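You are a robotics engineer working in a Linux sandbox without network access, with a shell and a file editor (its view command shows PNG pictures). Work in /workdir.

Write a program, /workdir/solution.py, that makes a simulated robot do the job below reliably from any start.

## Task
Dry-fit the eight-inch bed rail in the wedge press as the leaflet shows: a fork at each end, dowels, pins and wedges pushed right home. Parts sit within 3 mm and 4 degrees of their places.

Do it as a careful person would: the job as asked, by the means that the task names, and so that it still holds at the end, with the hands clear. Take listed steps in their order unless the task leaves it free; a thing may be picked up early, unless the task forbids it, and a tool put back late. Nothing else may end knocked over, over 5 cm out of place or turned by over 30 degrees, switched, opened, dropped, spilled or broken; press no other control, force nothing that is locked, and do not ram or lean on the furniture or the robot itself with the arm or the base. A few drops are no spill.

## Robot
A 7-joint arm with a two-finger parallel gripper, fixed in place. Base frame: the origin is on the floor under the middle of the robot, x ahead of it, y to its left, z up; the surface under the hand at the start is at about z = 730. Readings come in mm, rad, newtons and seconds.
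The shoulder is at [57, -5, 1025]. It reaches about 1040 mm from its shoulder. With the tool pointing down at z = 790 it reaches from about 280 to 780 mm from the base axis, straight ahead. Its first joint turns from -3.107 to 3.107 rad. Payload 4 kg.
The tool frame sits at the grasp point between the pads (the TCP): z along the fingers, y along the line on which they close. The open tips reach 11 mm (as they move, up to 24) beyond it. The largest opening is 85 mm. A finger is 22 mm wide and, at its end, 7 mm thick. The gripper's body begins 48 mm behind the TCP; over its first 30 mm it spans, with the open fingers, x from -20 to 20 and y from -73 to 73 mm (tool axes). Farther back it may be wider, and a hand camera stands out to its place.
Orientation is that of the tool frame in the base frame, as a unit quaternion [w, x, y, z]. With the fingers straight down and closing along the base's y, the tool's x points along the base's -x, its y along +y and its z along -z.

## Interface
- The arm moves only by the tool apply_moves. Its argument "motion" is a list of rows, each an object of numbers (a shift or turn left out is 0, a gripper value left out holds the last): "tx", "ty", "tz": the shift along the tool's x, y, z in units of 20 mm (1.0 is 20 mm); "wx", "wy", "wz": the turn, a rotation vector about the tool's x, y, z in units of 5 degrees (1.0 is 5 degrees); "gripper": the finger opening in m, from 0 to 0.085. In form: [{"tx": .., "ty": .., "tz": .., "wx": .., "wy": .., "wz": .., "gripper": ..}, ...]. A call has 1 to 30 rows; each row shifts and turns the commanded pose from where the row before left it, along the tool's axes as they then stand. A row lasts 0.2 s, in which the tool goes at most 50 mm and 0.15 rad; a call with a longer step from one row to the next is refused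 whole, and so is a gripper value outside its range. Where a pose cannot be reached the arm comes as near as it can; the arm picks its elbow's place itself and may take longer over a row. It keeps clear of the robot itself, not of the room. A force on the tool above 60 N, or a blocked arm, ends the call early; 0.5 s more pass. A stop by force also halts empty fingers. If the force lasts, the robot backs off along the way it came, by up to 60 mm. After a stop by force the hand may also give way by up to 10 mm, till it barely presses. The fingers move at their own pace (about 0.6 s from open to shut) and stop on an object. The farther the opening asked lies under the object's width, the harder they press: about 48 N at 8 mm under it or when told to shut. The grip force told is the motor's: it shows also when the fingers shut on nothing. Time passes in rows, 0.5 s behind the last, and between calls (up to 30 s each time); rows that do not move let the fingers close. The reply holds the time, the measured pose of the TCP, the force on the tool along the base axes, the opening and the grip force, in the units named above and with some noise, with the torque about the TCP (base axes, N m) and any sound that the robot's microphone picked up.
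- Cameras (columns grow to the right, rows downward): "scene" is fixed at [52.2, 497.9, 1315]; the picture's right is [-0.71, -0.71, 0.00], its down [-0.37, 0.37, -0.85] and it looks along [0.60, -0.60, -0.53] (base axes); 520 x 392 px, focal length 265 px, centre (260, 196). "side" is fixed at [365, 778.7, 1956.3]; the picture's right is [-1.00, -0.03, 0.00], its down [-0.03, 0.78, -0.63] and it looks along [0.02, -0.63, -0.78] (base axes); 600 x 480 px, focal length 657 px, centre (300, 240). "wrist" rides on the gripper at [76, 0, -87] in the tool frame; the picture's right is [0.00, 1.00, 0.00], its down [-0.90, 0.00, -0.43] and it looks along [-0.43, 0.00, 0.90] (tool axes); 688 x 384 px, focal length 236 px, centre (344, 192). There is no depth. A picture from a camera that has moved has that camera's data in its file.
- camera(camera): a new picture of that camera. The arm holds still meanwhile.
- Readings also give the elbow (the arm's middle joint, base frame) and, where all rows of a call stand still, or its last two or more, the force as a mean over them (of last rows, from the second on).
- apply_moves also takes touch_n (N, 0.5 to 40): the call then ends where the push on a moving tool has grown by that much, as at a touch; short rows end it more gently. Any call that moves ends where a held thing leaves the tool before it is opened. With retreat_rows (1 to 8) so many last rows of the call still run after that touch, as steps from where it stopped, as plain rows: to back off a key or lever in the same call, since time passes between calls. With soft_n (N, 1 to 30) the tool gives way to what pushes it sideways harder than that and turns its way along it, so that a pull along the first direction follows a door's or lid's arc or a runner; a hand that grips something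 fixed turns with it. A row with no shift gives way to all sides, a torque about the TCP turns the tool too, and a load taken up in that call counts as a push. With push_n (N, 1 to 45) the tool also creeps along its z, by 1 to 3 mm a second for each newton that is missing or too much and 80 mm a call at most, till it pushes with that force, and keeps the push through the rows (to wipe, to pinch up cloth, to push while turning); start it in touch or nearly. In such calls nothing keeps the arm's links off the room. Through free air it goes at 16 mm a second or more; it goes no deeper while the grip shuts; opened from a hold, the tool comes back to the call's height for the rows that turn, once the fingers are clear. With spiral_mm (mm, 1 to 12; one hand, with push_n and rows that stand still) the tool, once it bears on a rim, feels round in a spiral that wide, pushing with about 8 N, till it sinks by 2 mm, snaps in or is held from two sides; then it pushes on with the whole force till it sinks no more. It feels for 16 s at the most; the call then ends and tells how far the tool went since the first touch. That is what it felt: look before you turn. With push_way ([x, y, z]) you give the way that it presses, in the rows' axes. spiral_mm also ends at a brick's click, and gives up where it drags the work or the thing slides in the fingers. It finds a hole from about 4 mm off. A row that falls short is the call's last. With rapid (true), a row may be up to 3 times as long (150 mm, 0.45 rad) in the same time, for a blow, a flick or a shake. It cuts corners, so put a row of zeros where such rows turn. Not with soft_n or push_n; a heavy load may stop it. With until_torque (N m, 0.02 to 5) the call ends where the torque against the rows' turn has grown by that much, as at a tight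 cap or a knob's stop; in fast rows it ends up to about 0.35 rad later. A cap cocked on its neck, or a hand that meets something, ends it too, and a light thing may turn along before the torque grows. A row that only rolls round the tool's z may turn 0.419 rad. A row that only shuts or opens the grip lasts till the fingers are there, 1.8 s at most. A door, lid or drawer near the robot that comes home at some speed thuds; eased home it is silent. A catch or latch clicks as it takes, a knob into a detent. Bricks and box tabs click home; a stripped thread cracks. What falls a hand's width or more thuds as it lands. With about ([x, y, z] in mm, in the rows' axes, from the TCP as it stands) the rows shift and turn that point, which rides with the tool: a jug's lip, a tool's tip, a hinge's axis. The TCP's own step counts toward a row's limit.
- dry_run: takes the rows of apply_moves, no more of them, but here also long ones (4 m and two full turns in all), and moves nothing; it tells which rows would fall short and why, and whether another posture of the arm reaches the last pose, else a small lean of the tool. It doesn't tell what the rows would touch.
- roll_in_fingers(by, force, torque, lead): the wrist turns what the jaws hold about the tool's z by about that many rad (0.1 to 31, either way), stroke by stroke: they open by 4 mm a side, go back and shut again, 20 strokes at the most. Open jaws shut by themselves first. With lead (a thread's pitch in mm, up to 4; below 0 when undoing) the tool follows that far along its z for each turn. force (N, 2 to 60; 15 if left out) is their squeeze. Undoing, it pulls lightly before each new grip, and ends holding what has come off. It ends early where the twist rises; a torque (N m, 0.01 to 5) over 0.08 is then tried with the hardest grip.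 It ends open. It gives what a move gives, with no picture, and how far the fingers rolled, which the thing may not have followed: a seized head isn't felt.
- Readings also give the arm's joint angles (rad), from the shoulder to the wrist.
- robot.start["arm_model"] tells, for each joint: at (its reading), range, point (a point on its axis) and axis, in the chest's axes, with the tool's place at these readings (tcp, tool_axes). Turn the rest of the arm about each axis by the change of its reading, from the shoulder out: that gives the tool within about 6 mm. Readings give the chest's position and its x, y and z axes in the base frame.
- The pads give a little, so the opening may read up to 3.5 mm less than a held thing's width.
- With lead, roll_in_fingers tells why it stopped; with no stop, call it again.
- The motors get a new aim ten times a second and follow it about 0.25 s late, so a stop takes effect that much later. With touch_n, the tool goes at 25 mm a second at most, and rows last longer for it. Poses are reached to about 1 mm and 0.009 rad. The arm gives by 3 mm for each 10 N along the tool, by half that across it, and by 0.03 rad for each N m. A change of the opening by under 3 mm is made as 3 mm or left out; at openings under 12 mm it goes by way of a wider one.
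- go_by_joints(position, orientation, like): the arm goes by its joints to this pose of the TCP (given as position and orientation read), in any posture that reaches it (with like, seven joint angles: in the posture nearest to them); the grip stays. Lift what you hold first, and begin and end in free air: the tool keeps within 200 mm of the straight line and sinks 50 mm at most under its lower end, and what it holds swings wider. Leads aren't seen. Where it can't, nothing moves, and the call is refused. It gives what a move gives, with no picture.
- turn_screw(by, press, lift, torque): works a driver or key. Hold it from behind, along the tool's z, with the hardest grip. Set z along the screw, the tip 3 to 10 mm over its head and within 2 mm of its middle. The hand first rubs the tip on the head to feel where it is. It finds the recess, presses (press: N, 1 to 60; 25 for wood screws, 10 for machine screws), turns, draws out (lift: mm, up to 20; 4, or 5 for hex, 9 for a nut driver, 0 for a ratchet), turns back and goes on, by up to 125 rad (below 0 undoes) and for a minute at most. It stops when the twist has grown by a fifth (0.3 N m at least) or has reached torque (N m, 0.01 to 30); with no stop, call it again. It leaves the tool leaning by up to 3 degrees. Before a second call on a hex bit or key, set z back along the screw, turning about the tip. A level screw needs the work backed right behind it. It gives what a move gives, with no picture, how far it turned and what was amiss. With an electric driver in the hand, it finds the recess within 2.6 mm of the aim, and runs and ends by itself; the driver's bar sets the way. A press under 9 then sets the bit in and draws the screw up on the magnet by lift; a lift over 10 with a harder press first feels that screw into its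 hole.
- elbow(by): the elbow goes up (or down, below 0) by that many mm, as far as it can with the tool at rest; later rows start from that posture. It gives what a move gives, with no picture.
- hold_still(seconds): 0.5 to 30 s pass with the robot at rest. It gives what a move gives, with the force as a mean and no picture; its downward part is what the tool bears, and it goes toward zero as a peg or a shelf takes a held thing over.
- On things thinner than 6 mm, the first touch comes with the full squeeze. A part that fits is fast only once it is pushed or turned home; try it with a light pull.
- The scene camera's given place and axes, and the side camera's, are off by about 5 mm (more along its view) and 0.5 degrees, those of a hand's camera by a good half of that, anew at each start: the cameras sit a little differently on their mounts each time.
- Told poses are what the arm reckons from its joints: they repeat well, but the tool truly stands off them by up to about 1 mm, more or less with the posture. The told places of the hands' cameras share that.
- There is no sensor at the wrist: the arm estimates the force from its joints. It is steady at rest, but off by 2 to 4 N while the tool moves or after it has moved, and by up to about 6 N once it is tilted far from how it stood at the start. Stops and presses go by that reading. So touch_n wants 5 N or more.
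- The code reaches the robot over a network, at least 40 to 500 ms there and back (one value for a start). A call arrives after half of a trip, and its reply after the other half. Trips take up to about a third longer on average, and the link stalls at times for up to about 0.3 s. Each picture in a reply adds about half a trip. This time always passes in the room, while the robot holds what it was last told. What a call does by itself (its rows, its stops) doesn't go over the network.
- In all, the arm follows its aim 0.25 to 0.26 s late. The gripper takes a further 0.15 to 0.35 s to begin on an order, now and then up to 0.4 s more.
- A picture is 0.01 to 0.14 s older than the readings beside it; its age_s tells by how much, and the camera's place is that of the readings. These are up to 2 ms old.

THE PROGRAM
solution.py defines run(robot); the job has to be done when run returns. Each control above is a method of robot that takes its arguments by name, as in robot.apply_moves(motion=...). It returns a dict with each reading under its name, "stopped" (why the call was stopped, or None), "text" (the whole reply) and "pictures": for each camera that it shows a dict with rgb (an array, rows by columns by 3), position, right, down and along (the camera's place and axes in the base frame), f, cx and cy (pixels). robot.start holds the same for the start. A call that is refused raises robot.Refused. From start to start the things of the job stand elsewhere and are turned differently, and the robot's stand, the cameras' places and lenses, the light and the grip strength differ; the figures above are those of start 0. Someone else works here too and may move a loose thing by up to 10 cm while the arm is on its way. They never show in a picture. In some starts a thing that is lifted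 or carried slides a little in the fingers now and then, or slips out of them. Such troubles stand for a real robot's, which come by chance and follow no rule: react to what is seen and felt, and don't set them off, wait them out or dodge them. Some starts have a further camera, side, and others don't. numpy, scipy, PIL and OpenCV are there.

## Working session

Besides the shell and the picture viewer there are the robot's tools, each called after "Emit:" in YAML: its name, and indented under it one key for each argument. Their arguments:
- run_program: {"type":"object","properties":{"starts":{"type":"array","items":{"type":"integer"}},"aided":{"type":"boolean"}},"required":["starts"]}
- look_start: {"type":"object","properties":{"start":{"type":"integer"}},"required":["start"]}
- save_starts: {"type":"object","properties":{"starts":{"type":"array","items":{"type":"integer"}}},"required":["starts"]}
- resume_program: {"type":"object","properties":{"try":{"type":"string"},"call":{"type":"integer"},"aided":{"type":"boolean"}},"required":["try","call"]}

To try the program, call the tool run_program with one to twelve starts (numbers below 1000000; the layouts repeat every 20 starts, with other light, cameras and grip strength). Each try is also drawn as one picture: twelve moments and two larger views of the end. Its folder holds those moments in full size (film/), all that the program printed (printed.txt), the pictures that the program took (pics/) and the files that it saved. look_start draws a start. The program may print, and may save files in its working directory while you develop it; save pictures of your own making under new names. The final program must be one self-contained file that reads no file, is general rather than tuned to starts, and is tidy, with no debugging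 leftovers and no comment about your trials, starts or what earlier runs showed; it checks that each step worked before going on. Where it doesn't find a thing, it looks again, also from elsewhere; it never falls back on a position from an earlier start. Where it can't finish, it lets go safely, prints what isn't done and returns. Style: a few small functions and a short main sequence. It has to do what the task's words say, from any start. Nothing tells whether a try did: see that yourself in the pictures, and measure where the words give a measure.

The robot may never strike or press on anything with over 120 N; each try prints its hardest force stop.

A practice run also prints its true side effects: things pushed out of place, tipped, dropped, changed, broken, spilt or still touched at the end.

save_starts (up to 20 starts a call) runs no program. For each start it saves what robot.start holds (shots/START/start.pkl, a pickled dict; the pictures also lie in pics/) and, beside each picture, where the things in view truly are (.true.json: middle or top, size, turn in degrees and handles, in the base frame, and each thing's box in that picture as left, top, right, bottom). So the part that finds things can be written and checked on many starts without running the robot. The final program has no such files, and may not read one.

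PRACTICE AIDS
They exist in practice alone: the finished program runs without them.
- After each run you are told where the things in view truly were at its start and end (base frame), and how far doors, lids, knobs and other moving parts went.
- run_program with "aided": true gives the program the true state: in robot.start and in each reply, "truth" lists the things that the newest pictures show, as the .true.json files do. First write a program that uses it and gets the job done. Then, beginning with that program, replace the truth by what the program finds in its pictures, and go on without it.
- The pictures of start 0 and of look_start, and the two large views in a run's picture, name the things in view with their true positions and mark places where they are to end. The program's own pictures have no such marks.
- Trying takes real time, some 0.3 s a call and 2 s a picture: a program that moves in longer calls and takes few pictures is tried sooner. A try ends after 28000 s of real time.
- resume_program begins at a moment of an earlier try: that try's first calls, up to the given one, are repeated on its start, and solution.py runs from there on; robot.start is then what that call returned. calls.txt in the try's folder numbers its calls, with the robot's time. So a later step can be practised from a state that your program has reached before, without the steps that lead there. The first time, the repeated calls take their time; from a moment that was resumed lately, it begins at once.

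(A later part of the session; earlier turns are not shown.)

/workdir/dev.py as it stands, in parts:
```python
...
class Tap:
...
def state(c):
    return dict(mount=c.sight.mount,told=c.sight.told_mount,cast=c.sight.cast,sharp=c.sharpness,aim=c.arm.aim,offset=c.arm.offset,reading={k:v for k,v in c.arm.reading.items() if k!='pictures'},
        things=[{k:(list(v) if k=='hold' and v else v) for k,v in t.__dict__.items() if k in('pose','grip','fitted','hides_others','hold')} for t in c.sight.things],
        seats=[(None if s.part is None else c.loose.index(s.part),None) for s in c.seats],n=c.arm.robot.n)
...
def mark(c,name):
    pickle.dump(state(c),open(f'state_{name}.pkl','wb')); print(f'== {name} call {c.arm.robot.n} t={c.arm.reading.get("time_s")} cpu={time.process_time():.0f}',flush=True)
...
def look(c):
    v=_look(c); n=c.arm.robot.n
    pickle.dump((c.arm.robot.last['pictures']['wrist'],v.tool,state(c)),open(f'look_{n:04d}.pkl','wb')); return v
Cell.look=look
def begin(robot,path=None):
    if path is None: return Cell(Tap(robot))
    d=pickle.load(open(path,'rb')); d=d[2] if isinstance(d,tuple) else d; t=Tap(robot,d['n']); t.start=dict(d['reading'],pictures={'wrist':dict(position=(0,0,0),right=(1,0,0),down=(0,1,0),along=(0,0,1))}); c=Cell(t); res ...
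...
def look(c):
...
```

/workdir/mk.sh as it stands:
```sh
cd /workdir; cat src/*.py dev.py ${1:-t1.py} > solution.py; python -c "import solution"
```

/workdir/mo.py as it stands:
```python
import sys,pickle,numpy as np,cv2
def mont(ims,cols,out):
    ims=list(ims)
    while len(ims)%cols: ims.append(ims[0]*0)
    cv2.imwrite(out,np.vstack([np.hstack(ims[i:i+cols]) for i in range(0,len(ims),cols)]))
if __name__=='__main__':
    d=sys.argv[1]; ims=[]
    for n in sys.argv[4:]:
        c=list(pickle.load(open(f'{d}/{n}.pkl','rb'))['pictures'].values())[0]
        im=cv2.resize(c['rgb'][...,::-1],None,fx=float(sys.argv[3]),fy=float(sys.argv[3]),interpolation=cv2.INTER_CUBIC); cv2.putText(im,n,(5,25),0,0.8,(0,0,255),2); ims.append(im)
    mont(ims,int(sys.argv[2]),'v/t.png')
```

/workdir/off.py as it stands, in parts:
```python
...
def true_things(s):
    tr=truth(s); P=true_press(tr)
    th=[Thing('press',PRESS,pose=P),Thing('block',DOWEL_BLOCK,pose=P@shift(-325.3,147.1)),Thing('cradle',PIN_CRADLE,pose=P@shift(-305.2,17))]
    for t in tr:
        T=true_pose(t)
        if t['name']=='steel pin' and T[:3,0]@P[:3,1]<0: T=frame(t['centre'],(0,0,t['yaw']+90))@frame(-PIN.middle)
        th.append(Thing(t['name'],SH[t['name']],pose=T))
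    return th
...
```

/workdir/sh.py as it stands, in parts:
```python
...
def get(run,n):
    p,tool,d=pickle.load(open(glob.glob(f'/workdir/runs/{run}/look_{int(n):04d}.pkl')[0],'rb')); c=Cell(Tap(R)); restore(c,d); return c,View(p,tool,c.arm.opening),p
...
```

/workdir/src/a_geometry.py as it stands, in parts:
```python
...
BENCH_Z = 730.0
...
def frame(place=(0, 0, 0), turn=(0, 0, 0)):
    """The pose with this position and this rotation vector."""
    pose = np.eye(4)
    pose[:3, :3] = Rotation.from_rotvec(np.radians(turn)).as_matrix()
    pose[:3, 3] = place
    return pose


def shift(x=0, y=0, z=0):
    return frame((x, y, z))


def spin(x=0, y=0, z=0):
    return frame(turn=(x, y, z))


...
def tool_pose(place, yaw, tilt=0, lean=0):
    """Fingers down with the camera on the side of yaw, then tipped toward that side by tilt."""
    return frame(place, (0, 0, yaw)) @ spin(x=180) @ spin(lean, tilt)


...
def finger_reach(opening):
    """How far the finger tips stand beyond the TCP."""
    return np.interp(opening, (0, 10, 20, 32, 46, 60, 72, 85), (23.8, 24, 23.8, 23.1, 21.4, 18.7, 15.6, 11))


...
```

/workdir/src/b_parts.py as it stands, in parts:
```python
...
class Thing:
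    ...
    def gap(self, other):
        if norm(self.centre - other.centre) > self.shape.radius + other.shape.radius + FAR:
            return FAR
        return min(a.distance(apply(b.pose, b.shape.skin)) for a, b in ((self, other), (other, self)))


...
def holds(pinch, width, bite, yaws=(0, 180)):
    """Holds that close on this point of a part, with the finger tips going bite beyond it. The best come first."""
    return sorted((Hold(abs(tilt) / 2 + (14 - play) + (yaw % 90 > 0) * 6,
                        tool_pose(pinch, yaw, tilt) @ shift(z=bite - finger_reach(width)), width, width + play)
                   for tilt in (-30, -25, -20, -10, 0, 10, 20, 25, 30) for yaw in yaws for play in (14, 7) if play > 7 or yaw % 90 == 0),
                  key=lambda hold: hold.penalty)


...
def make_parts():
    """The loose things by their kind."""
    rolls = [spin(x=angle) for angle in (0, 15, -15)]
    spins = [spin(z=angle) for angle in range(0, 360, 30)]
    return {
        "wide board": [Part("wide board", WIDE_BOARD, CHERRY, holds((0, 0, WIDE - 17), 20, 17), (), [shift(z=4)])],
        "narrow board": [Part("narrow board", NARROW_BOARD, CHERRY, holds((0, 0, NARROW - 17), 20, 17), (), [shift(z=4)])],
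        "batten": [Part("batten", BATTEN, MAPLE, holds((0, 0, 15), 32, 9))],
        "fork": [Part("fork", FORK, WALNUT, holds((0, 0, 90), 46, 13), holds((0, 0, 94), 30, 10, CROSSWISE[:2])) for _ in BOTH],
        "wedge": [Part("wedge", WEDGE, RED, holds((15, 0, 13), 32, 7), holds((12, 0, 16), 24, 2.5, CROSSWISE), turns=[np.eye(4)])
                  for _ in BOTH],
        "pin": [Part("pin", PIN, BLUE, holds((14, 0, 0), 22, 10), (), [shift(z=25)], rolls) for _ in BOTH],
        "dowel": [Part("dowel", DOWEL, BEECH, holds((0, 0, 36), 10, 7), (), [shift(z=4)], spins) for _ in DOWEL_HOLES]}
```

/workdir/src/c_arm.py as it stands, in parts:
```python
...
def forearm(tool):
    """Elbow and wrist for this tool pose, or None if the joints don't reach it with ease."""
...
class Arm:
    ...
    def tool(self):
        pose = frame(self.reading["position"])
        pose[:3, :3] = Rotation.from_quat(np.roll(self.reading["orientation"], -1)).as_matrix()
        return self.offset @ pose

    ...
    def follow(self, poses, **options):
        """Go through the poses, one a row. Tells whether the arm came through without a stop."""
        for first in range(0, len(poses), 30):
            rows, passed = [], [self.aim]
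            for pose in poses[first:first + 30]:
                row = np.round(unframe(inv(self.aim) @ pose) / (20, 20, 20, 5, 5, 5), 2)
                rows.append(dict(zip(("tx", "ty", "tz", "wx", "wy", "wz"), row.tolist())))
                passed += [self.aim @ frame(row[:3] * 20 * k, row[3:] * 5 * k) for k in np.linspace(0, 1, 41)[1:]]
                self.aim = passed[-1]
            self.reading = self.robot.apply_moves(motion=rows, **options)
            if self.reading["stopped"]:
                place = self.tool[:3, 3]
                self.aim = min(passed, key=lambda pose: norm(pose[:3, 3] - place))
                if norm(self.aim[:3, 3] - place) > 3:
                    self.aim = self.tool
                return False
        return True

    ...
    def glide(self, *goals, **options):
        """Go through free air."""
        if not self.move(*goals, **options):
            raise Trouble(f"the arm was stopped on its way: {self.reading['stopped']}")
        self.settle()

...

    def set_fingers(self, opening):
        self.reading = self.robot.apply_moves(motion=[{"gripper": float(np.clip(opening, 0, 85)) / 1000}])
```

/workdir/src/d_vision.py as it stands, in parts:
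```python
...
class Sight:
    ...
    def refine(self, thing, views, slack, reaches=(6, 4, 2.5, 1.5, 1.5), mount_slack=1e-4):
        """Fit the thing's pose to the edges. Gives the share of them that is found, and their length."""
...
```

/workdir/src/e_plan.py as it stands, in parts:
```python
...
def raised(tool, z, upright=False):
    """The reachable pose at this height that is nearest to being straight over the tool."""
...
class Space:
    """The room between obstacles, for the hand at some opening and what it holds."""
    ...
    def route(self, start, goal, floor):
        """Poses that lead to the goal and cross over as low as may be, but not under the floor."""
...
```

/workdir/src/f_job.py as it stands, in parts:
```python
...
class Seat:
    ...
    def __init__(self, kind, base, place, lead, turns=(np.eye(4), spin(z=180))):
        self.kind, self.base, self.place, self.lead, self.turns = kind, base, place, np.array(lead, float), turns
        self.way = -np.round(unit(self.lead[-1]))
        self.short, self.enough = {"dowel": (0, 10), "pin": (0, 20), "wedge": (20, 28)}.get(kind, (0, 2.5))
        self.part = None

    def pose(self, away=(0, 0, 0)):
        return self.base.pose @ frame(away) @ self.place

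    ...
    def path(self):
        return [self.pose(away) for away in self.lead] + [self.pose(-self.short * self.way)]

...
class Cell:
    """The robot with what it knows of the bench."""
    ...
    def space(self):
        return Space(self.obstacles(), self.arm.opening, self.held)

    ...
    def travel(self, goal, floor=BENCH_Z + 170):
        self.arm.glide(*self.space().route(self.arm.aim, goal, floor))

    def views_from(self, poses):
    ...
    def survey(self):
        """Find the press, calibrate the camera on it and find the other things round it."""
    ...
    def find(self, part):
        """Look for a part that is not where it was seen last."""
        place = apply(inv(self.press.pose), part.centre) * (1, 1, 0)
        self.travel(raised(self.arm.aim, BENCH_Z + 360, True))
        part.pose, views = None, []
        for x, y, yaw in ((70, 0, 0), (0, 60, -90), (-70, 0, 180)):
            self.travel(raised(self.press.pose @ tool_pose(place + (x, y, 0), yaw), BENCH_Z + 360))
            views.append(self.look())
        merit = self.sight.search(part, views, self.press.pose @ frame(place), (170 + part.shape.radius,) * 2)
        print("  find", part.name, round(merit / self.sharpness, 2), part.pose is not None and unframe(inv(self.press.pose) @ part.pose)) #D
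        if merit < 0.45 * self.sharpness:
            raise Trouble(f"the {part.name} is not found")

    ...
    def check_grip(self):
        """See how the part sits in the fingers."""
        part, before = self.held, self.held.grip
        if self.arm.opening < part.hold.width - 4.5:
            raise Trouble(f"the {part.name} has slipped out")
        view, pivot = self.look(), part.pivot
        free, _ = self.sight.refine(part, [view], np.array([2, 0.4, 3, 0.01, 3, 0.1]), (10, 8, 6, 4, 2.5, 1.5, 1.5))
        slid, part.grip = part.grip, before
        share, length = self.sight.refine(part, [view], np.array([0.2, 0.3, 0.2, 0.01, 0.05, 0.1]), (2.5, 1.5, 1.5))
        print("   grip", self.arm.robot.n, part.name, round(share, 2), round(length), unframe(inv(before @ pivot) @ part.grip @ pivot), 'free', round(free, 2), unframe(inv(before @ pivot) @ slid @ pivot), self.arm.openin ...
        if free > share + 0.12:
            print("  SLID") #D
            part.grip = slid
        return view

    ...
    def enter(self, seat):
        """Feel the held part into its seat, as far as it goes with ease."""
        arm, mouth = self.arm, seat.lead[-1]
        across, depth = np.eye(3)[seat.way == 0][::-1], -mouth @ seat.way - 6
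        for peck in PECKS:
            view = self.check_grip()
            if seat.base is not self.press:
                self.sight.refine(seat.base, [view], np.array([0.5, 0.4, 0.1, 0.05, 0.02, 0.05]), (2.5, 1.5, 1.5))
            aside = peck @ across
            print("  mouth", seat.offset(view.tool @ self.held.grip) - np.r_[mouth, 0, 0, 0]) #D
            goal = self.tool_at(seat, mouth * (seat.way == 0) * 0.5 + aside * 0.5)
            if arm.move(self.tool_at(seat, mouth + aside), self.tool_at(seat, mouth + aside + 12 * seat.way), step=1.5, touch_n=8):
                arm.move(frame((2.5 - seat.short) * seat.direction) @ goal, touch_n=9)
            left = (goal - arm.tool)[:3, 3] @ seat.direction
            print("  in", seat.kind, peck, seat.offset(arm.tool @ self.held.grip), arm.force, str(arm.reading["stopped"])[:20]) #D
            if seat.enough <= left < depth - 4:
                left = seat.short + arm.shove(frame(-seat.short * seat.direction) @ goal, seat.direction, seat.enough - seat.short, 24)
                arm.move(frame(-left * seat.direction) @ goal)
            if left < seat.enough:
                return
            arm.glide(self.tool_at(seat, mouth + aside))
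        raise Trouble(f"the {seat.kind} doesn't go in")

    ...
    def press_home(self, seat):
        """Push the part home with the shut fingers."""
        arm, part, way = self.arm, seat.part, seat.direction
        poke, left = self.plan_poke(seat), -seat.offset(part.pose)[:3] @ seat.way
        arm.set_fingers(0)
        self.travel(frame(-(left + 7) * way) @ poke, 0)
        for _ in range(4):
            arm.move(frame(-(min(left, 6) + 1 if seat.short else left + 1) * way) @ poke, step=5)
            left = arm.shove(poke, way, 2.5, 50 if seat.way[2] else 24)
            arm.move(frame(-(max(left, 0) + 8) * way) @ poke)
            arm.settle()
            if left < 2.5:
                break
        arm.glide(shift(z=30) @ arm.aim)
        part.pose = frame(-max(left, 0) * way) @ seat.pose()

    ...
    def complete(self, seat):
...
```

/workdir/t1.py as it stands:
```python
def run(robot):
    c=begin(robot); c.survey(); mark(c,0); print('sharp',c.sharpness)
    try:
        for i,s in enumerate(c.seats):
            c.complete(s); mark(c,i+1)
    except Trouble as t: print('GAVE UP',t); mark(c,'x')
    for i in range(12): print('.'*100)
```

```bash
cd /workdir; python - <<'E'
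import re
def sub(f,a,b):
    s=open(f).read(); assert s.count(a)==1,(f,a,s.count(a)); open(f,'w').write(s.replace(a,b))
sub('src/c_arm.py','''            if self.reading["stopped"]:
''','''            if self.reading["stopped"] or "out of reach" in self.reading["text"]:
''')
sub('src/c_arm.py','''    def set_fingers(self''','''    def lift_elbow(self):
        """The ways are planned for an elbow that stands over the line from shoulder to wrist."""
        joints = forearm(self.aim)
        if joints and norm(self.reading["elbow"] - joints[0]) > 50:
            print("  ELBOW", self.robot.n, norm(self.reading["elbow"] - joints[0]), self.reading["joint angles"]) #D
            self.reading = self.robot.elbow(by=300)
            print("   ->", norm(self.reading["elbow"] - joints[0]), self.reading["joint angles"]) #D

    def set_fingers(self''')
sub('src/f_job.py','''        self.arm.glide(*self.space().route(self.arm.aim, goal, floor))
''','''        self.arm.lift_elbow()
        self.arm.glide(*self.space().route(self.arm.aim, goal, floor))
''')
sub('src/b_parts.py','holds((0, 0, 36), 10, 7)','holds((0, 0, 33), 10, 11)')
sub('src/f_job.py','{"dowel": (0, 10),','{"dowel": (6, 10),')
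sub('src/f_job.py','min(left, 6) + 1 if seat.short else left + 1','min(left, 6) + 1 if seat.kind == "wedge" else left + 1')
sub('src/f_job.py','''        view, pivot = self.look(), part.pivot
        free, _ = self.sight.refine(part, [view], np.array([2, 0.4, 3, 0.01, 3, 0.1]), (10, 8, 6, 4, 2.5, 1.5, 1.5))
        slid, part.grip = part.grip, before
        share, length = self.sight.refine(part, [view], np.array([0.2, 0.3, 0.2, 0.01, 0.05, 0.1]), (2.5, 1.5, 1.5))
''','''        view, pivot, fits = self.look(), part.pivot, []
        for drop, swing in itertools.product((0, 7, 14, 21), (0, 6, -6)):
            part.grip = frame(-drop * view.tool[2, :3]) @ before @ pivot @ spin(y=swing) @ inv(pivot)
            free, length = self.sight.refine(part, [view], np.array([2, 0.4, 3, 0.01, 3, 0.1]), (8, 6, 4, 2.5, 1.5, 1.5))
            fits.append((free * length / (length + 30) - drop / 700 - abs(swing) / 600, part.grip))
        (free, slid), part.grip = max(fits, key=lambda fit: fit[0]), before
        share, length = self.sight.refine(part, [view], np.array([0.2, 0.3, 0.2, 0.01, 0.05, 0.1]), (2.5, 1.5, 1.5))
        share *= length / (length + 30)
''')
sub('src/f_job.py','''            if seat.enough <= left < depth - 4:
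''','''            if seat.enough <= left < depth - 4 and norm(np.cross((goal - arm.tool)[:3, 3], seat.direction)) < 3:
''')
sub('src/f_job.py','''        self.travel(raised(self.arm.aim, BENCH_Z + 360, True))
        part.pose''','''        self.travel(raised(self.arm.aim, BENCH_Z + 360, True))
        self.arm.set_fingers(60)
        part.pose''')
sub('dev.py',"pickle.dump((c.arm.robot.last['pictures']['wrist'],v.tool,state(c))","pickle.dump((c.arm.robot.last['pictures']['wrist'],v.tool,dict(state(c),truth=c.arm.robot.last.get('truth')))")
open('t1.py','w').write('''def run(robot):
    c=begin(robot); c.survey(); mark(c,0); print('sharp',c.sharpness)
    for i,s in enumerate(c.seats):
        try: c.complete(s)
        except Trouble as t:
            print('GAVE UP',c.arm.robot.n,t)
            if c.held is not None or s.kind not in ('dowel','pin','wedge'): break
            for p in c.parts[s.kind]:
                if not p.fitted and (p.pose is None or p.hold is not None): p.fitted=True; p.pose=s.pose()
        mark(c,i+1)
    for i in range(12): print('.'*100)
''')
E
sh mk.sh; cat o12.py; timeout 500 python o12.py 17 8 3 14 15 2>&1 | cut -c1-400
```

```text
from sh import *
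from off import true_things
import sys
rng=np.random.default_rng(0)
for s in map(int,sys.argv[1:]):
    c=Cell(Tap(R)); th=true_things(s); P=c.press.pose=th[0].pose; c.block.pose=th[1].pose; c.cradle.pose=th[2].pose; c.leaflet.pose=P@shift(-410,-80)
    c.room+=[Thing("bench",BENCH_AND_WALL,pose=P),Thing("rack",RACK,pose=P)]
    for t in th[3:]:
        k=TN[t.name]
        if k!='dowel': next(p for p in c.parts[k] if p.pose is None).pose=t.pose
    for d,pl in zip(c.parts['dowel'],DOWEL_SEATS): d.pose=c.block.pose@frame(pl)
    aim=from_polar(-60,450,1080,-150); out=[]; t0=time.time()
    def go(plan,seat):
        global aim
        part,hold=plan.part,plan.hold; part.pose=plan.pose; g=part.pose@hold.tool; msg=f'{part.name[:3]}{plan.cost:.0f}'
        try:
            Space(c.obstacles(),hold.opening).route(aim,g@shift(z=-45),900); part.grip=inv(hold.tool)
            msg+='>' ; Space(c.obstacles(part),hold.width,part).route(shift(z=45)@g,seat.path()[0]@hold.tool,900); msg=msg[:-1]
        except Trouble: msg+='!ROUTE'
        aim=seat.pose()@hold.tool@shift(z=-35); part.grip=None; part.pose=seat.pose(); out.append(msg)
    for seat in c.seats:
        plan=c.plan(seat)
        if plan is None:
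            part=next(p for p in c.parts[seat.kind] if not p.fitted)
            try: spot,plan=c.plan_parking(part)
            except Trouble: out.append('FAIL'); part.fitted=True; part.pose=seat.pose(); continue
            out.append(f'PARK{spot.place[:2,3].round()}'); go(plan,spot); plan=c.plan(seat)
        go(plan,seat); plan.part.fitted=True
    print(s,' '.join(out),round(time.time()-t0),flush=True)
17 wid1 dow33 dow34 dow10 dow10 dow15 dow15 nar1 for11 for14 bat2 pin16 pin17 wed14 PARK[141. 150.] wed14 wed22 26
8 wid1 dow33 dow34 dow10 dow10 dow15 dow15 nar1 for1 for14 bat2 pin16 pin17 wed3 wed18 27
3 wid1 dow33 dow34 dow10 dow10 dow15 dow15 nar1 for6 for6 bat3 pin16 pin17 wed2 PARK[-200.  171.] wed1 wed3 27
14 wid1 dow33 dow34 dow10 dow10 dow15 dow15 nar1 for1 for1 bat24 pin17 pin17 wed18 PARK[181. 150.] wed3 wed2 30
15 wid1 dow33 dow34 dow10 dow10 dow15 dow15 nar1 for6 for1 bat24 pin17 pin17 wed6 PARK[-61. 150.] wed11 wed11 31
```

```bash
cd /workdir; cat > o19.py <<'E'
from sh import *
from off import true_things
s=3
c=Cell(Tap(R)); th=true_things(s); P=c.press.pose=th[0].pose; c.block.pose=th[1].pose
w=c.parts['wide board'][0]; w.pose=c.seats[0].pose()
for seat in c.seats[1:2]+c.seats[3:4]:
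  for z,b,short in ((36,7,0),(33,11,6),(33,9,6),(34,9,4)):
    seat.short=short
    out=[]
    for tilt in (0,10,20,25,30):
        best=[]
        for yaw in (0,180):
          for sg in (1,-1):
            t=tool_pose((0,0,z),yaw,sg*tilt)@shift(z=b-finger_reach(10))
            g=[min(Space([o],18).gap(p@t) for p in seat.path()) for o in (c.press,w)]
            best.append((min(g),yaw,sg*tilt,np.round(g,1)))
        out.append(max(best,key=lambda x:x[0])[1:])
    print(z,b,short,out)
E
python o19.py
```

```text
36 7 0 [(180, 0, array([-5.4,  6.2])), (0, -10, array([1.6, 4.7])), (0, -20, array([16.4,  4.2])), (0, -25, array([17.8,  3.2])), (180, 30, array([8.4, 2.2]))]
33 11 6 [(180, 0, array([-5.7,  6.2])), (0, -10, array([1.1, 4.8])), (0, -20, array([15.7,  3. ])), (0, -25, array([17.6,  1.9])), (0, -30, array([14.8,  2.6]))]
33 9 6 [(180, 0, array([-5.4,  6.2])), (0, -10, array([1.5, 5.5])), (0, -20, array([15.7,  5. ])), (0, -25, array([17.6,  3.9])), (0, -30, array([16. ,  2.8]))]
34 9 4 [(180, 0, array([-5.4,  6.2])), (0, -10, array([1.4, 5. ])), (0, -20, array([16.2,  4.1])), (0, -25, array([17.4,  3. ])), (180, 30, array([7.7, 2.1]))]
36 7 0 [(0, 0, array([30. ,  6.2])), (0, 10, array([8. , 5.2])), (0, -20, array([30. ,  4.3])), (180, 25, array([30. ,  3.4])), (0, -30, array([30. ,  2.4]))]
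33 11 6 [(0, 0, array([30. ,  6.2])), (0, 10, array([8.7, 4.7])), (0, -20, array([30. ,  3.2])), (180, 25, array([30. ,  2.1])), (180, 30, array([30. ,  2.2]))]
33 9 6 [(0, 0, array([30. ,  6.2])), (0, 10, array([8.4, 5.7])), (0, -20, array([30. ,  5.2])), (0, -25, array([30. ,  4.1])), (0, -30, array([30.,  3.]))]
34 9 4 [(0, 0, array([30. ,  6.2])), (0, 10, array([8.4, 5.5])), (0, -20, array([30. ,  4.2])), (180, 25, array([30. ,  3.2])), (0, -30, array([30. ,  2.1]))]
```

```bash
cd /workdir; sed -i 's/holds((0, 0, 33), 10, 11)/holds((0, 0, 33), 10, 10)/' src/b_parts.py; sh mk.sh
```

```text
(no output)
```

Emit:
run_program:
  starts: [100,101,102,103,105,108,109,111,112,115,117,118]
  aided: true

```text
start 100: the program ran to its end; ended at 829 s after 506 calls; force stops 1, the hardest at 60 N; side effects: none; picture: runs/026_start100/film.png
truly, at the start (base frame, mm): wide cherry board middle [445.0, 296.0, 805.0], turned 0.0 degrees; narrow cherry board middle [445.0, 224.0, 773.0], turned 0.0 degrees; shouldered batten middle [268.0, -85.0, 741.0], turned -90.0 degrees; walnut fork middle [396.0, -468.0, 782.0], turned 128.0 degrees; steel pin middle [445.0, -344.0, 755.0], turned -90.0 degrees; red wedge middle [371.0, -20.0, 740.0], turned 98.0 degrees; walnut fork middle [484.0, -497.0, 782.0], turned -67.0 degrees; steel pin middle [445.0, -397.0, 755.0], turned -90.0 degrees; red wedge middle [361.0, -191.0, 740.0], turned -109.0 degrees; fluted dowel middle [298.0, -346.0, 756.0], turned -90.0 degrees; fluted dowel middle [298.0, -390.0, 756.0], turned -90.0 degrees; fluted dowel middle [298.0, -434.0, 756.0], turned -90.0 degrees; fluted dowel middle [342.0, -346.0, 756.0], turned -90.0 degrees; fluted dowel middle [342.0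, -390.0, 756.0], turned -90.0 degrees; fluted dowel middle [342.0, -434.0, 756.0], turned -90.0 degrees
truly, at the end (base frame, mm): wide cherry board middle [467.0, -64.0, 815.0], turned -90.0 degrees; narrow cherry board middle [467.0, -64.0, 916.0], turned -90.0 degrees; shouldered batten middle [466.0, -64.0, 976.0], turned -90.0 degrees; walnut fork middle [467.0, 64.0, 913.0], turned -90.0 degrees; steel pin middle [460.0, 108.0, 1003.0], turned -91.0 degrees; red wedge middle [467.0, -233.0, 997.0], turned -90.0 degrees; walnut fork middle [467.0, -194.0, 913.0], turned -90.0 degrees; steel pin middle [461.0, -238.0, 1003.0], turned -90.0 degrees; red wedge middle [467.0, 103.0, 997.0], turned 90.0 degrees; fluted dowel middle [467.0, -184.0, 881.0], turned 23.0 degrees; fluted dowel middle [467.0, -136.0, 881.0], turned -72.0 degrees; fluted dowel middle [467.0, -88.0, 881.0], turned -45.0 degrees; fluted dowel middle [467.0, 8.0, 881.0], turned -151.0 degrees; rail leaflet middle [641.0, -476.0, 863.0], turned -91.0 degrees
.65 -0.01 -0.   -0.    0.01]
   true held 490 wedge [ 0.51 -1.25 -0.78] tilt 0
   grip 490 wedge 0.81 392 [-0.04  0.15 -0.01 -0.    0.01 -0.04] free 0.81 [ 0.02  0.18 -0.17 -0.    0.22 -0.03] 31.9
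        miss [ 0.1   0.33 -0.08  0.15  0.    0.05]
        reg [ 0.2   0.38  0.05 -0.    0.    0.01]
   true held 492 wedge [-0.14 -0.95 -1.  ] tilt 0
   grip 492 wedge 0.81 395 [-0.02  0.02  0.01 -0.    0.01 -0.02] free 0.8 [ 0.16  0.02 -0.38  0.    0.29 -0.02] 31.9
  mouth [ 0.07  0.57  0.44 -0.18 -0.19  0.03]
  in wedge (0, 0) [-17.74   0.52   1.06  -0.17   0.02   0.13] [-1.4  0.2  2. ] None
        miss [ 0.8   0.12 -0.35  0.23  0.08  0.03]
  poke 13.940755245511792 [180.     0.13   0.17]
        miss [-0.37  0.58 -0.05 -0.06  0.24  0.07]
  press 4.3/-0 True [ 4.29 -0.27 -0.02  0.08 -0.41  0.07] [-0.2 -0.9 -0.3]
  press 1.1/1 True [ 1.09  0.14  0.38 -0.    0.16  0.07] [ 0.6 -0.4 -0.4]
  press 0.7/5 True [ 0.69  0.14  0.38 -0.    0.16  0.23] [ 4.7  -0.31 -0.4 ]
  press 0.8/9 True [ 0.79  0.64 -0.42 -0.33  0.16  0.07] [ 9.3  -2.52 -0.9 ]
        miss [ 0.16  0.19  0.62 -0.33 -0.31 -0.04]
        miss [ 0.34 -0.02 -0.7  -0.14 -0.12 -0.02]
        reg [0.19 0.52 0.03 0.   0.   0.01]
  seated 506 wedge 0.9 7 [-0.75  0.    0.    0.    0.01 -0.  ]
== 15 call 506 t=828.3 cpu=86
....................................................................................................
....................................................................................................
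....................................................................................................
....................................................................................................
....................................................................................................
....................................................................................................
....................................................................................................
....................................................................................................
....................................................................................................
....................................................................................................
....................................................................................................
....................................................................................................

start 101: the program ran to its end; ended at 963 s after 529 calls; force stops 1, the hardest at 60 N; side effects: none; picture: runs/026_start101/film.png
truly, at the start (base frame, mm): wide cherry board middle [595.0, -35.0, 805.0], turned -45.0 degrees; narrow cherry board middle [550.0, -210.0, 765.0], turned -94.0 degrees; shouldered batten middle [288.0, -117.0, 741.0], turned 54.0 degrees; walnut fork middle [40.0, -556.0, 782.0], turned -158.0 degrees; steel pin middle [143.0, -487.0, 755.0], turned -135.0 degrees; red wedge middle [347.0, -179.0, 740.0], turned 53.0 degrees; walnut fork middle [108.0, -610.0, 782.0], turned -133.0 degrees; steel pin middle [105.0, -524.0, 755.0], turned -135.0 degrees; red wedge middle [266.0, -278.0, 740.0], turned 47.0 degrees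; fluted dowel middle [37.0, -385.0, 756.0], turned -135.0 degrees; fluted dowel middle [6.0, -416.0, 756.0], turned -135.0 degrees; fluted dowel middle [-25.0, -447.0, 756.0], turned -135.0 degrees; fluted dowel middle [68.0, -416.0, 756.0], turned -135.0 degrees; fluted dowel middle [37.0, -447.0, 756.0], turned -135.0 degrees; fluted dowel middle [6.0, -478.0, 756.0], turned -135.0 degrees
truly, at the end (base frame, mm): wide cherry board middle [355.0, -306.0, 815.0], turned -135.0 degrees; shouldered batten middle [354.0, -306.0, 976.0], turned -135.0 degrees; walnut fork middle [264.0, -396.0, 913.0], turned -135.0 degrees; steel pin middle [229.0, -423.0, 1003.0], turned -135.0 degrees; red wedge middle [473.0, -186.0, 997.0], turned 45.0 degrees; walnut fork middle [446.0, -214.0, 913.0], turned 45.0 degrees; steel pin middle [472.0, -179.0, 1003.0], turned 45.0 degrees; red wedge middle [236.0, -424.0, 997.0], turned -135.0 degrees; rail leaflet middle [191.0, -723.0, 863.0], turned -136.0 degrees
]
        reg [-0.16  1.02 -0.12 -0.   -0.    0.02]
   true held 513 wedge [ 1.25 -0.75 -0.4 ] tilt 1
   grip 513 wedge 0.68 399 [-0.03  0.05  0.02 -0.    0.01 -0.  ] free 0.69 [-0.7   0.03  0.95  0.   -0.18 -0.  ] 32.0
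  mouth [-1.03 -0.55 -0.33  0.11 -0.15  0.15]
  in wedge (0, 0) [-17.83   0.89   1.     0.07  -0.08   0.05] [ 1.4 -1.7  0.3] None
        miss [-0.    0.76 -0.21 -0.1  -0.   -0.07]
  poke 14.044085662989465 [180.     0.03   0.14]
  ELBOW 518 127.71629368903521 [-0.689, 0.567, 1.063, 1.33, -0.494, 1.531, -0.649]
   -> 56.85358176661217 [-0.944, 0.452, 0.56, 1.319, -0.244, 1.443, -0.864]
        miss [-0.59  0.91  0.38 -0.03 -0.26 -0.1 ]
  press 4.0/0 True [ 4.01  0.56  0.46  0.12  0.3  -0.17] [ 0.07  0.35 -0.3 ]
  press 1.6/1 True [ 1.6  -0.29 -0.24  0.04 -0.11  0.35] [ 1.41 -0.14 -0.5 ]
  press 0.8/4 True [ 0.75  0.27 -0.34 -0.05  0.1  -0.02] [ 4.38 -0.71 -1.3 ]
  press 0.6/8 True [ 0.61  0.27 -0.34  0.08  0.4   0.24] [ 7.78  0.28 -1.4 ]
  press 0.6/12 True [ 0.61  0.27 -0.34  0.12  0.3   0.2 ] [12.3 -1.7 -1. ]
        miss [ 0.36 -0.1  -0.58  0.06  0.14 -0.12]
        miss [-0.37  0.13 -0.48  0.14  0.13 -0.12]
        reg [ 0.05  1.13 -0.03 -0.   -0.    0.02]
  seated 529 wedge 1.0 7 [-1.66 -0.   -0.05 -0.    0.03  0.  ]
== 15 call 529 t=962.8 cpu=89
....................................................................................................
....................................................................................................
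....................................................................................................
....................................................................................................
....................................................................................................
....................................................................................................
....................................................................................................
....................................................................................................
....................................................................................................
....................................................................................................
....................................................................................................
....................................................................................................

start 102: the program ran to its end; ended at 855 s after 499 calls; force stops 1, the hardest at 60 N; side effects: none; picture: runs/026_start102/film.png
truly, at the start (base frame, mm): wide cherry board middle [701.0, -70.0, 805.0], turned -45.0 degrees; narrow cherry board middle [650.0, -121.0, 773.0], turned -45.0 degrees; shouldered batten middle [349.0, -193.0, 741.0], turned -135.0 degrees; walnut fork middle [106.0, -602.0, 782.0], turned -115.0 degrees; steel pin middle [249.0, -522.0, 755.0], turned -135.0 degrees; red wedge middle [463.0, -169.0, 740.0], turned 25.0 degrees; walnut fork middle [176.0, -664.0, 782.0], turned -133.0 degrees; steel pin middle [211.0, -560.0, 755.0], turned -135.0 degrees; red wedge middle [277.0, -351.0, 740.0], turned -140.0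 degrees; fluted dowel middle [143.0, -420.0, 756.0], turned -135.0 degrees; fluted dowel middle [112.0, -451.0, 756.0], turned -135.0 degrees; fluted dowel middle [81.0, -482.0, 756.0], turned -135.0 degrees; fluted dowel middle [174.0, -451.0, 756.0], turned -135.0 degrees; fluted dowel middle [143.0, -482.0, 756.0], turned -135.0 degrees; fluted dowel middle [112.0, -513.0, 756.0], turned -135.0 degrees
truly, at the end (base frame, mm): wide cherry board middle [462.0, -340.0, 815.0], turned 45.0 degrees; narrow cherry board middle [462.0, -340.0, 916.0], turned 45.0 degrees; shouldered batten middle [461.0, -341.0, 976.0], turned -135.0 degrees; walnut fork middle [553.0, -249.0, 913.0], turned 45.0 degrees; steel pin middle [335.0, -458.0, 1003.0], turned -135.0 degrees; red wedge middle [343.0, -460.0, 997.0], turned -135.0 degrees; walnut fork middle [370.0, -432.0, 913.0], turned -135.0 degrees; steel pin middle [578.0, -214.0, 1003.0], turned -135.0 degrees; red wedge middle [580.0, -222.0, 997.0], turned 45.0 degrees; fluted dowel middle [377.0, -425.0, 881.0], turned 16.0 degrees; fluted dowel middle [411.0, -391.0, 881.0], turned -76.0 degrees; fluted dowel middle [479.0, -323.0, 881.0], turned -46.0 degrees; fluted dowel middle [547.0, -255.0, 881.0], turned -104.0 degrees; fluted dowel middle [513.0, -289.0, 881.0], turned 165.0 degrees; fluted dowel middle [445.0, -357.0, 881.0], turned -45.0 degrees; rail leaflet middle [278.0, -764.0, 863.0], turned -135.0 degrees
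   0.  ]
   true held 483 wedge [ 1.03 -0.41  2.07] tilt 4
   grip 483 wedge 0.44 370 [-0.04  0.3  -0.    0.    0.   -0.03] free 0.71 [-1.42  0.21  0.54 -0.    3.54  0.  ] 32.0
  SLID
        miss [ 0.62 -0.92  0.41 -0.05  0.19  0.12]
        reg [ 0.13  0.12  0.06  0.   -0.    0.  ]
   true held 485 wedge [ 1.69 -0.41 -1.03] tilt 0
   grip 485 wedge 0.63 385 [-0.01  0.04 -0.02  0.    0.    0.01] free 0.66 [ 0.39  0.06 -0.56 -0.    0.2   0.01] 32.0
  mouth [-0.92 -1.13 -0.6   0.01  0.17 -0.13]
  in wedge (0, 0) [-17.93  -0.33   0.75   0.1    0.31  -0.12] [ 0.1  1.9 -0.4] None
        miss [-0.09 -0.33 -0.37 -0.08  0.33  0.02]
  poke 14.266278549811474 [180.     0.08   0.02]
        miss [ 1.   -0.23  0.07 -0.09 -0.05  0.12]
  press 4.2/-0 True [ 4.24 -0.52 -0.16 -0.1  -0.04  0.14] [-0.21  0.07 -0.2 ]
  press 1.0/2 True [ 0.98  1.03  0.74  0.08  0.4  -0.33] [ 1.84  0.28 -1.2 ]
  press 0.9/6 True [ 0.91  0.68  0.24  0.41 -0.08  0.29] [ 5.52  0.29 -0.4 ]
  press 0.9/9 True [ 0.91  0.4  -0.26 -0.3   0.12  0.03] [ 9.26 -0.63  1.  ]
        miss [ 0.   -0.04 -0.58  0.14 -0.05  0.02]
        miss [-0.23 -0.27  0.62  0.2   0.01  0.02]
        reg [ 0.16  0.14  0.06  0.   -0.    0.  ]
  seated 499 wedge 1.0 5 [-1.06 -0.   -0.01 -0.    0.    0.  ]
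== 15 call 499 t=854.6 cpu=83
....................................................................................................
....................................................................................................
....................................................................................................
....................................................................................................
....................................................................................................
....................................................................................................
....................................................................................................
....................................................................................................
....................................................................................................
....................................................................................................
....................................................................................................
....................................................................................................

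start 103: the program ran to its end; ended at 886 s after 523 calls; force stops 2, the hardest at 60 N; side effects: none; picture: runs/026_start103/film.png
truly, at the start (base frame, mm): wide cherry board middle [630.0, -141.0, 805.0], turned -45.0 degrees; narrow cherry board middle [579.0, -192.0, 773.0], turned -45.0 degrees; shouldered batten middle [277.0, -270.0, 741.0], turned -136.0 degrees; walnut fork middle [46.0, -688.0, 782.0], turned -125.0 degrees; steel pin middle [178.0, -593.0, 755.0], turned -135.0 degrees; red wedge middle [384.0, -250.0, 740.0], turned -133.0 degrees; walnut fork middle [102.0, -740.0, 782.0], turned -138.0 degrees; steel pin middle [140.0, -630.0, 755.0], turned -135.0 degrees; red wedge middle [188.0, -504.0, 740.0], turned 114.0 degrees; fluted dowel middle [72.0, -491.0, 756.0], turned -135.0 degrees; fluted dowel middle [41.0, -522.0, 756.0], turned -135.0 degrees; fluted dowel middle [10.0, -553.0, 756.0], turned -135.0 degrees; fluted dowel middle [103.0, -522.0, 756.0], turned -135.0 degrees; fluted dowel middle [72.0, -553.0, 756.0], turned -135.0 degrees; fluted dowel middle [41.0, -584.0, 756.0], turned -135.0 degrees
truly, at the end (base frame, mm): wide cherry board middle [390.0, -412.0, 815.0], turned -135.0 degrees; narrow cherry board middle [390.0, -412.0, 916.0], turned -135.0 degrees; shouldered batten middle [391.0, -412.0, 976.0], turned -135.0 degrees; walnut fork middle [482.0, -320.0, 913.0], turned 45.0 degrees; steel pin middle [264.0, -529.0, 1003.0], turned -135.0 degrees; red wedge middle [509.0, -292.0, 997.0], turned 45.0 degrees; walnut fork middle [300.0, -503.0, 913.0], turned -135.0 degrees; steel pin middle [508.0, -285.0, 1003.0], turned -135.0 degrees; red wedge middle [272.0, -530.0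, 997.0], turned -135.0 degrees; fluted dowel middle [475.0, -327.0, 881.0], turned -104.0 degrees; rail leaflet middle [251.0, -790.0, 863.0], turned -135.0 degrees
 wedge 0.76 672 [-0.34  0.07  0.11  0.   -0.    0.  ] free 0.77 [ 0.25  0.08 -0.1  -0.   -2.73 -0.  ] 32.0
        miss [ 0.33  0.17 -0.98 -0.02  0.1   0.12]
        reg [-0.54  0.1  -0.92 -0.   -0.   -0.01]
   true held 508 wedge [ 0.29 -0.1   1.36] tilt 0
   grip 508 wedge 0.75 670 [-0.16  0.02  0.15  0.   -0.   -0.  ] free 0.78 [ 0.62  0.   -0.26 -0.   -3.13 -0.01] 32.0
  mouth [ 0.58 -0.03  1.83 -0.07 -0.09 -0.06]
  in wedge (0, 0) [-17.31  -0.01   1.04  -0.1    0.08  -0.1 ] [-0.5  1.4  0.5] None
        miss [ 0.67 -0.26 -0.04 -0.23 -0.13  0.08]
  poke 14.786228226539775 [-0.    0.09  0.03]
        miss [ 0.46 -0.13  0.71 -0.04 -0.25 -0.16]
  press 4.0/0 True [-4.05  0.45 -0.1   0.27  0.23  0.23] [-0.42  0.57  0.7 ]
  press 0.9/1 True [-0.87 -0.05  0.1  -0.02 -0.26 -0.28] [-0.85  1.27  0.1 ]
  press 0.7/5 True [-0.72 -0.19 -0.3  -0.26  0.01  0.33] [-4.6   0.64 -1.6 ]
  press 0.5/7 True [-0.51 -0.12 -0.4   0.07 -0.47  0.23] [-6.65  4.81 -0.9 ]
  press 0.5/10 True [-0.51 -0.12 -0.3   0.15 -0.07  0.23] [-9.55  4.03 -1.1 ]
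        miss [-0.35  0.03 -0.42  0.1   0.04 -0.36]
        miss [ 0.56  0.07  0.12  0.   -0.12 -0.13]
        reg [-0.7  -0.   -0.21 -0.    0.01 -0.  ]
  seated 523 wedge 0.78 453 [-0.84  0.13 -0.03  0.    0.1   0.08]
== 15 call 523 t=885.2 cpu=84
....................................................................................................
....................................................................................................
....................................................................................................
....................................................................................................
....................................................................................................
....................................................................................................
....................................................................................................
....................................................................................................
....................................................................................................
....................................................................................................
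....................................................................................................
....................................................................................................

start 105: the program ran to its end; ended at 803 s after 486 calls; force stops 1, the hardest at 60 N; side effects: none; picture: runs/026_start105/film.png
truly, at the start (base frame, mm): wide cherry board middle [665.0, -35.0, 805.0], turned -45.0 degrees; narrow cherry board middle [614.0, -85.0, 773.0], turned -45.0 degrees; shouldered batten middle [260.0, -201.0, 741.0], turned 48.0 degrees; walnut fork middle [87.0, -546.0, 782.0], turned -117.0 degrees; steel pin middle [213.0, -487.0, 755.0], turned -135.0 degrees; red wedge middle [408.0, -157.0, 740.0], turned 38.0 degrees; walnut fork middle [160.0, -616.0, 782.0], turned -124.0 degrees; steel pin middle [176.0, -524.0, 755.0], turned -135.0 degrees; red wedge middle [325.0, -258.0, 740.0], turned -136.0 degrees; fluted dowel middle [108.0, -385.0, 756.0], turned -135.0 degrees; fluted dowel middle [76.0, -416.0, 756.0], turned -135.0 degrees; fluted dowel middle [45.0, -447.0, 756.0], turned -135.0 degrees; fluted dowel middle [139.0, -416.0, 756.0], turned -135.0 degrees; fluted dowel middle [108.0, -447.0, 756.0], turned -135.0 degrees; fluted dowel middle [76.0, -478.0, 756.0], turned -135.0 degrees
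truly, at the end (base frame, mm): wide cherry board middle [426.0, -305.0, 815.0], turned 45.0 degrees; narrow cherry board middle [427.0, -304.0, 916.0], turned 45.0 degrees; shouldered batten middle [426.0, -304.0, 976.0], turned -135.0 degrees; walnut fork middle [516.0, -214.0, 913.0], turned 45.0 degrees; steel pin middle [543.0, -179.0, 1003.0], turned -135.0 degrees; red wedge middle [544.0, -186.0, 997.0], turned 45.0 degrees; walnut fork middle [334.0, -397.0, 913.0], turned -135.0 degrees; steel pin middle [299.0, -423.0, 1003.0], turned 45.0 degrees; red wedge middle [308.0, -425.0, 997.0], turned -135.0 degrees; fluted dowel middle [239.0, -420.0, 735.0], turned -127.0 degrees; fluted dowel middle [376.0, -356.0, 881.0], turned -75.0 degrees; fluted dowel middle [443.0, -288.0, 881.0], turned 79.0 degrees; fluted dowel middle [511.0, -220.0, 881.0], turned -105.0 degrees; fluted dowel middle [477.0, -254.0, 881.0], turned 165.0 degrees; fluted dowel middle [409.0, -322.0, 881.0], turned -45.0 degrees; rail leaflet middle [243.0, -731.0, 863.0], turned -135.0 degrees
1 wedge [ 1.94 -0.45 -0.69] tilt 0
   TRUE off 471 dowel [-102.4   -30.18 -146.64] -127.0 90 [728.0, 741.0]
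   grip 471 wedge 0.76 380 [-0.01 -0.03 -0.01  0.    0.   -0.01] free 0.76 [ 0.47  0.01 -0.66  0.    0.24  0.01] 32.0
  mouth [ 0.23  0.13 -0.63  0.05 -0.07  0.09]
  in wedge (0, 0) [-17.62  -0.36   0.83   0.02   0.19   0.1 ] [ 1.5  0.7 -0.5] None
        miss [ 0.54  0.16 -0.38 -0.02 -0.09 -0.12]
  poke 14.25717602140383 [180.     0.02   0.01]
  ELBOW 476 54.59142871641116 [-0.848, 0.506, 0.522, 1.227, -0.244, 1.471, -1.018]
   -> 16.281341682091703 [-1.033, 0.482, 0.194, 1.216, -0.089, 1.452, -1.14]
        miss [-0.11 -0.23 -0.7  -0.07  0.09 -0.08]
  press 4.2/-0 True [ 4.19 -0.56  0.53 -0.11 -0.04 -0.06] [-0.14  0.14  0.7 ]
  press 1.1/-0 True [ 1.08  0.43 -1.17  0.44 -0.19 -0.06] [-0.49  0.21 -0.2 ]
  press 0.9/4 True [0.93 0.01 0.03 0.01 0.26 0.66] [ 3.96 -1.56 -1.2 ]
  press 0.9/8 True [ 0.86 -0.21  0.03 -0.18  0.42 -0.06] [ 8.2  -2.97 -1.7 ]
        miss [-0.24 -0.26 -0.99 -0.02 -0.25 -0.05]
        miss [-0.2  -0.03  0.36 -0.01 -0.16 -0.03]
        reg [-0.04  0.23 -0.03  0.   -0.    0.  ]
   TRUE off 486 dowel [-102.4   -30.18 -146.64] -127.0 90 [728.0, 741.0]
  seated 486 wedge 1.0 5 [-1.18  0.   -0.01  0.    0.01 -0.  ]
== 15 call 486 t=802.4 cpu=83
....................................................................................................
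....................................................................................................
....................................................................................................
....................................................................................................
....................................................................................................
....................................................................................................
....................................................................................................
....................................................................................................
....................................................................................................
....................................................................................................
....................................................................................................
....................................................................................................

start 108: the program ran to its end; ended at 1096 s after 829 calls; force stops 1, the hardest at 60 N; side effects: rp caul is still touched; picture: runs/026_start108/film.png
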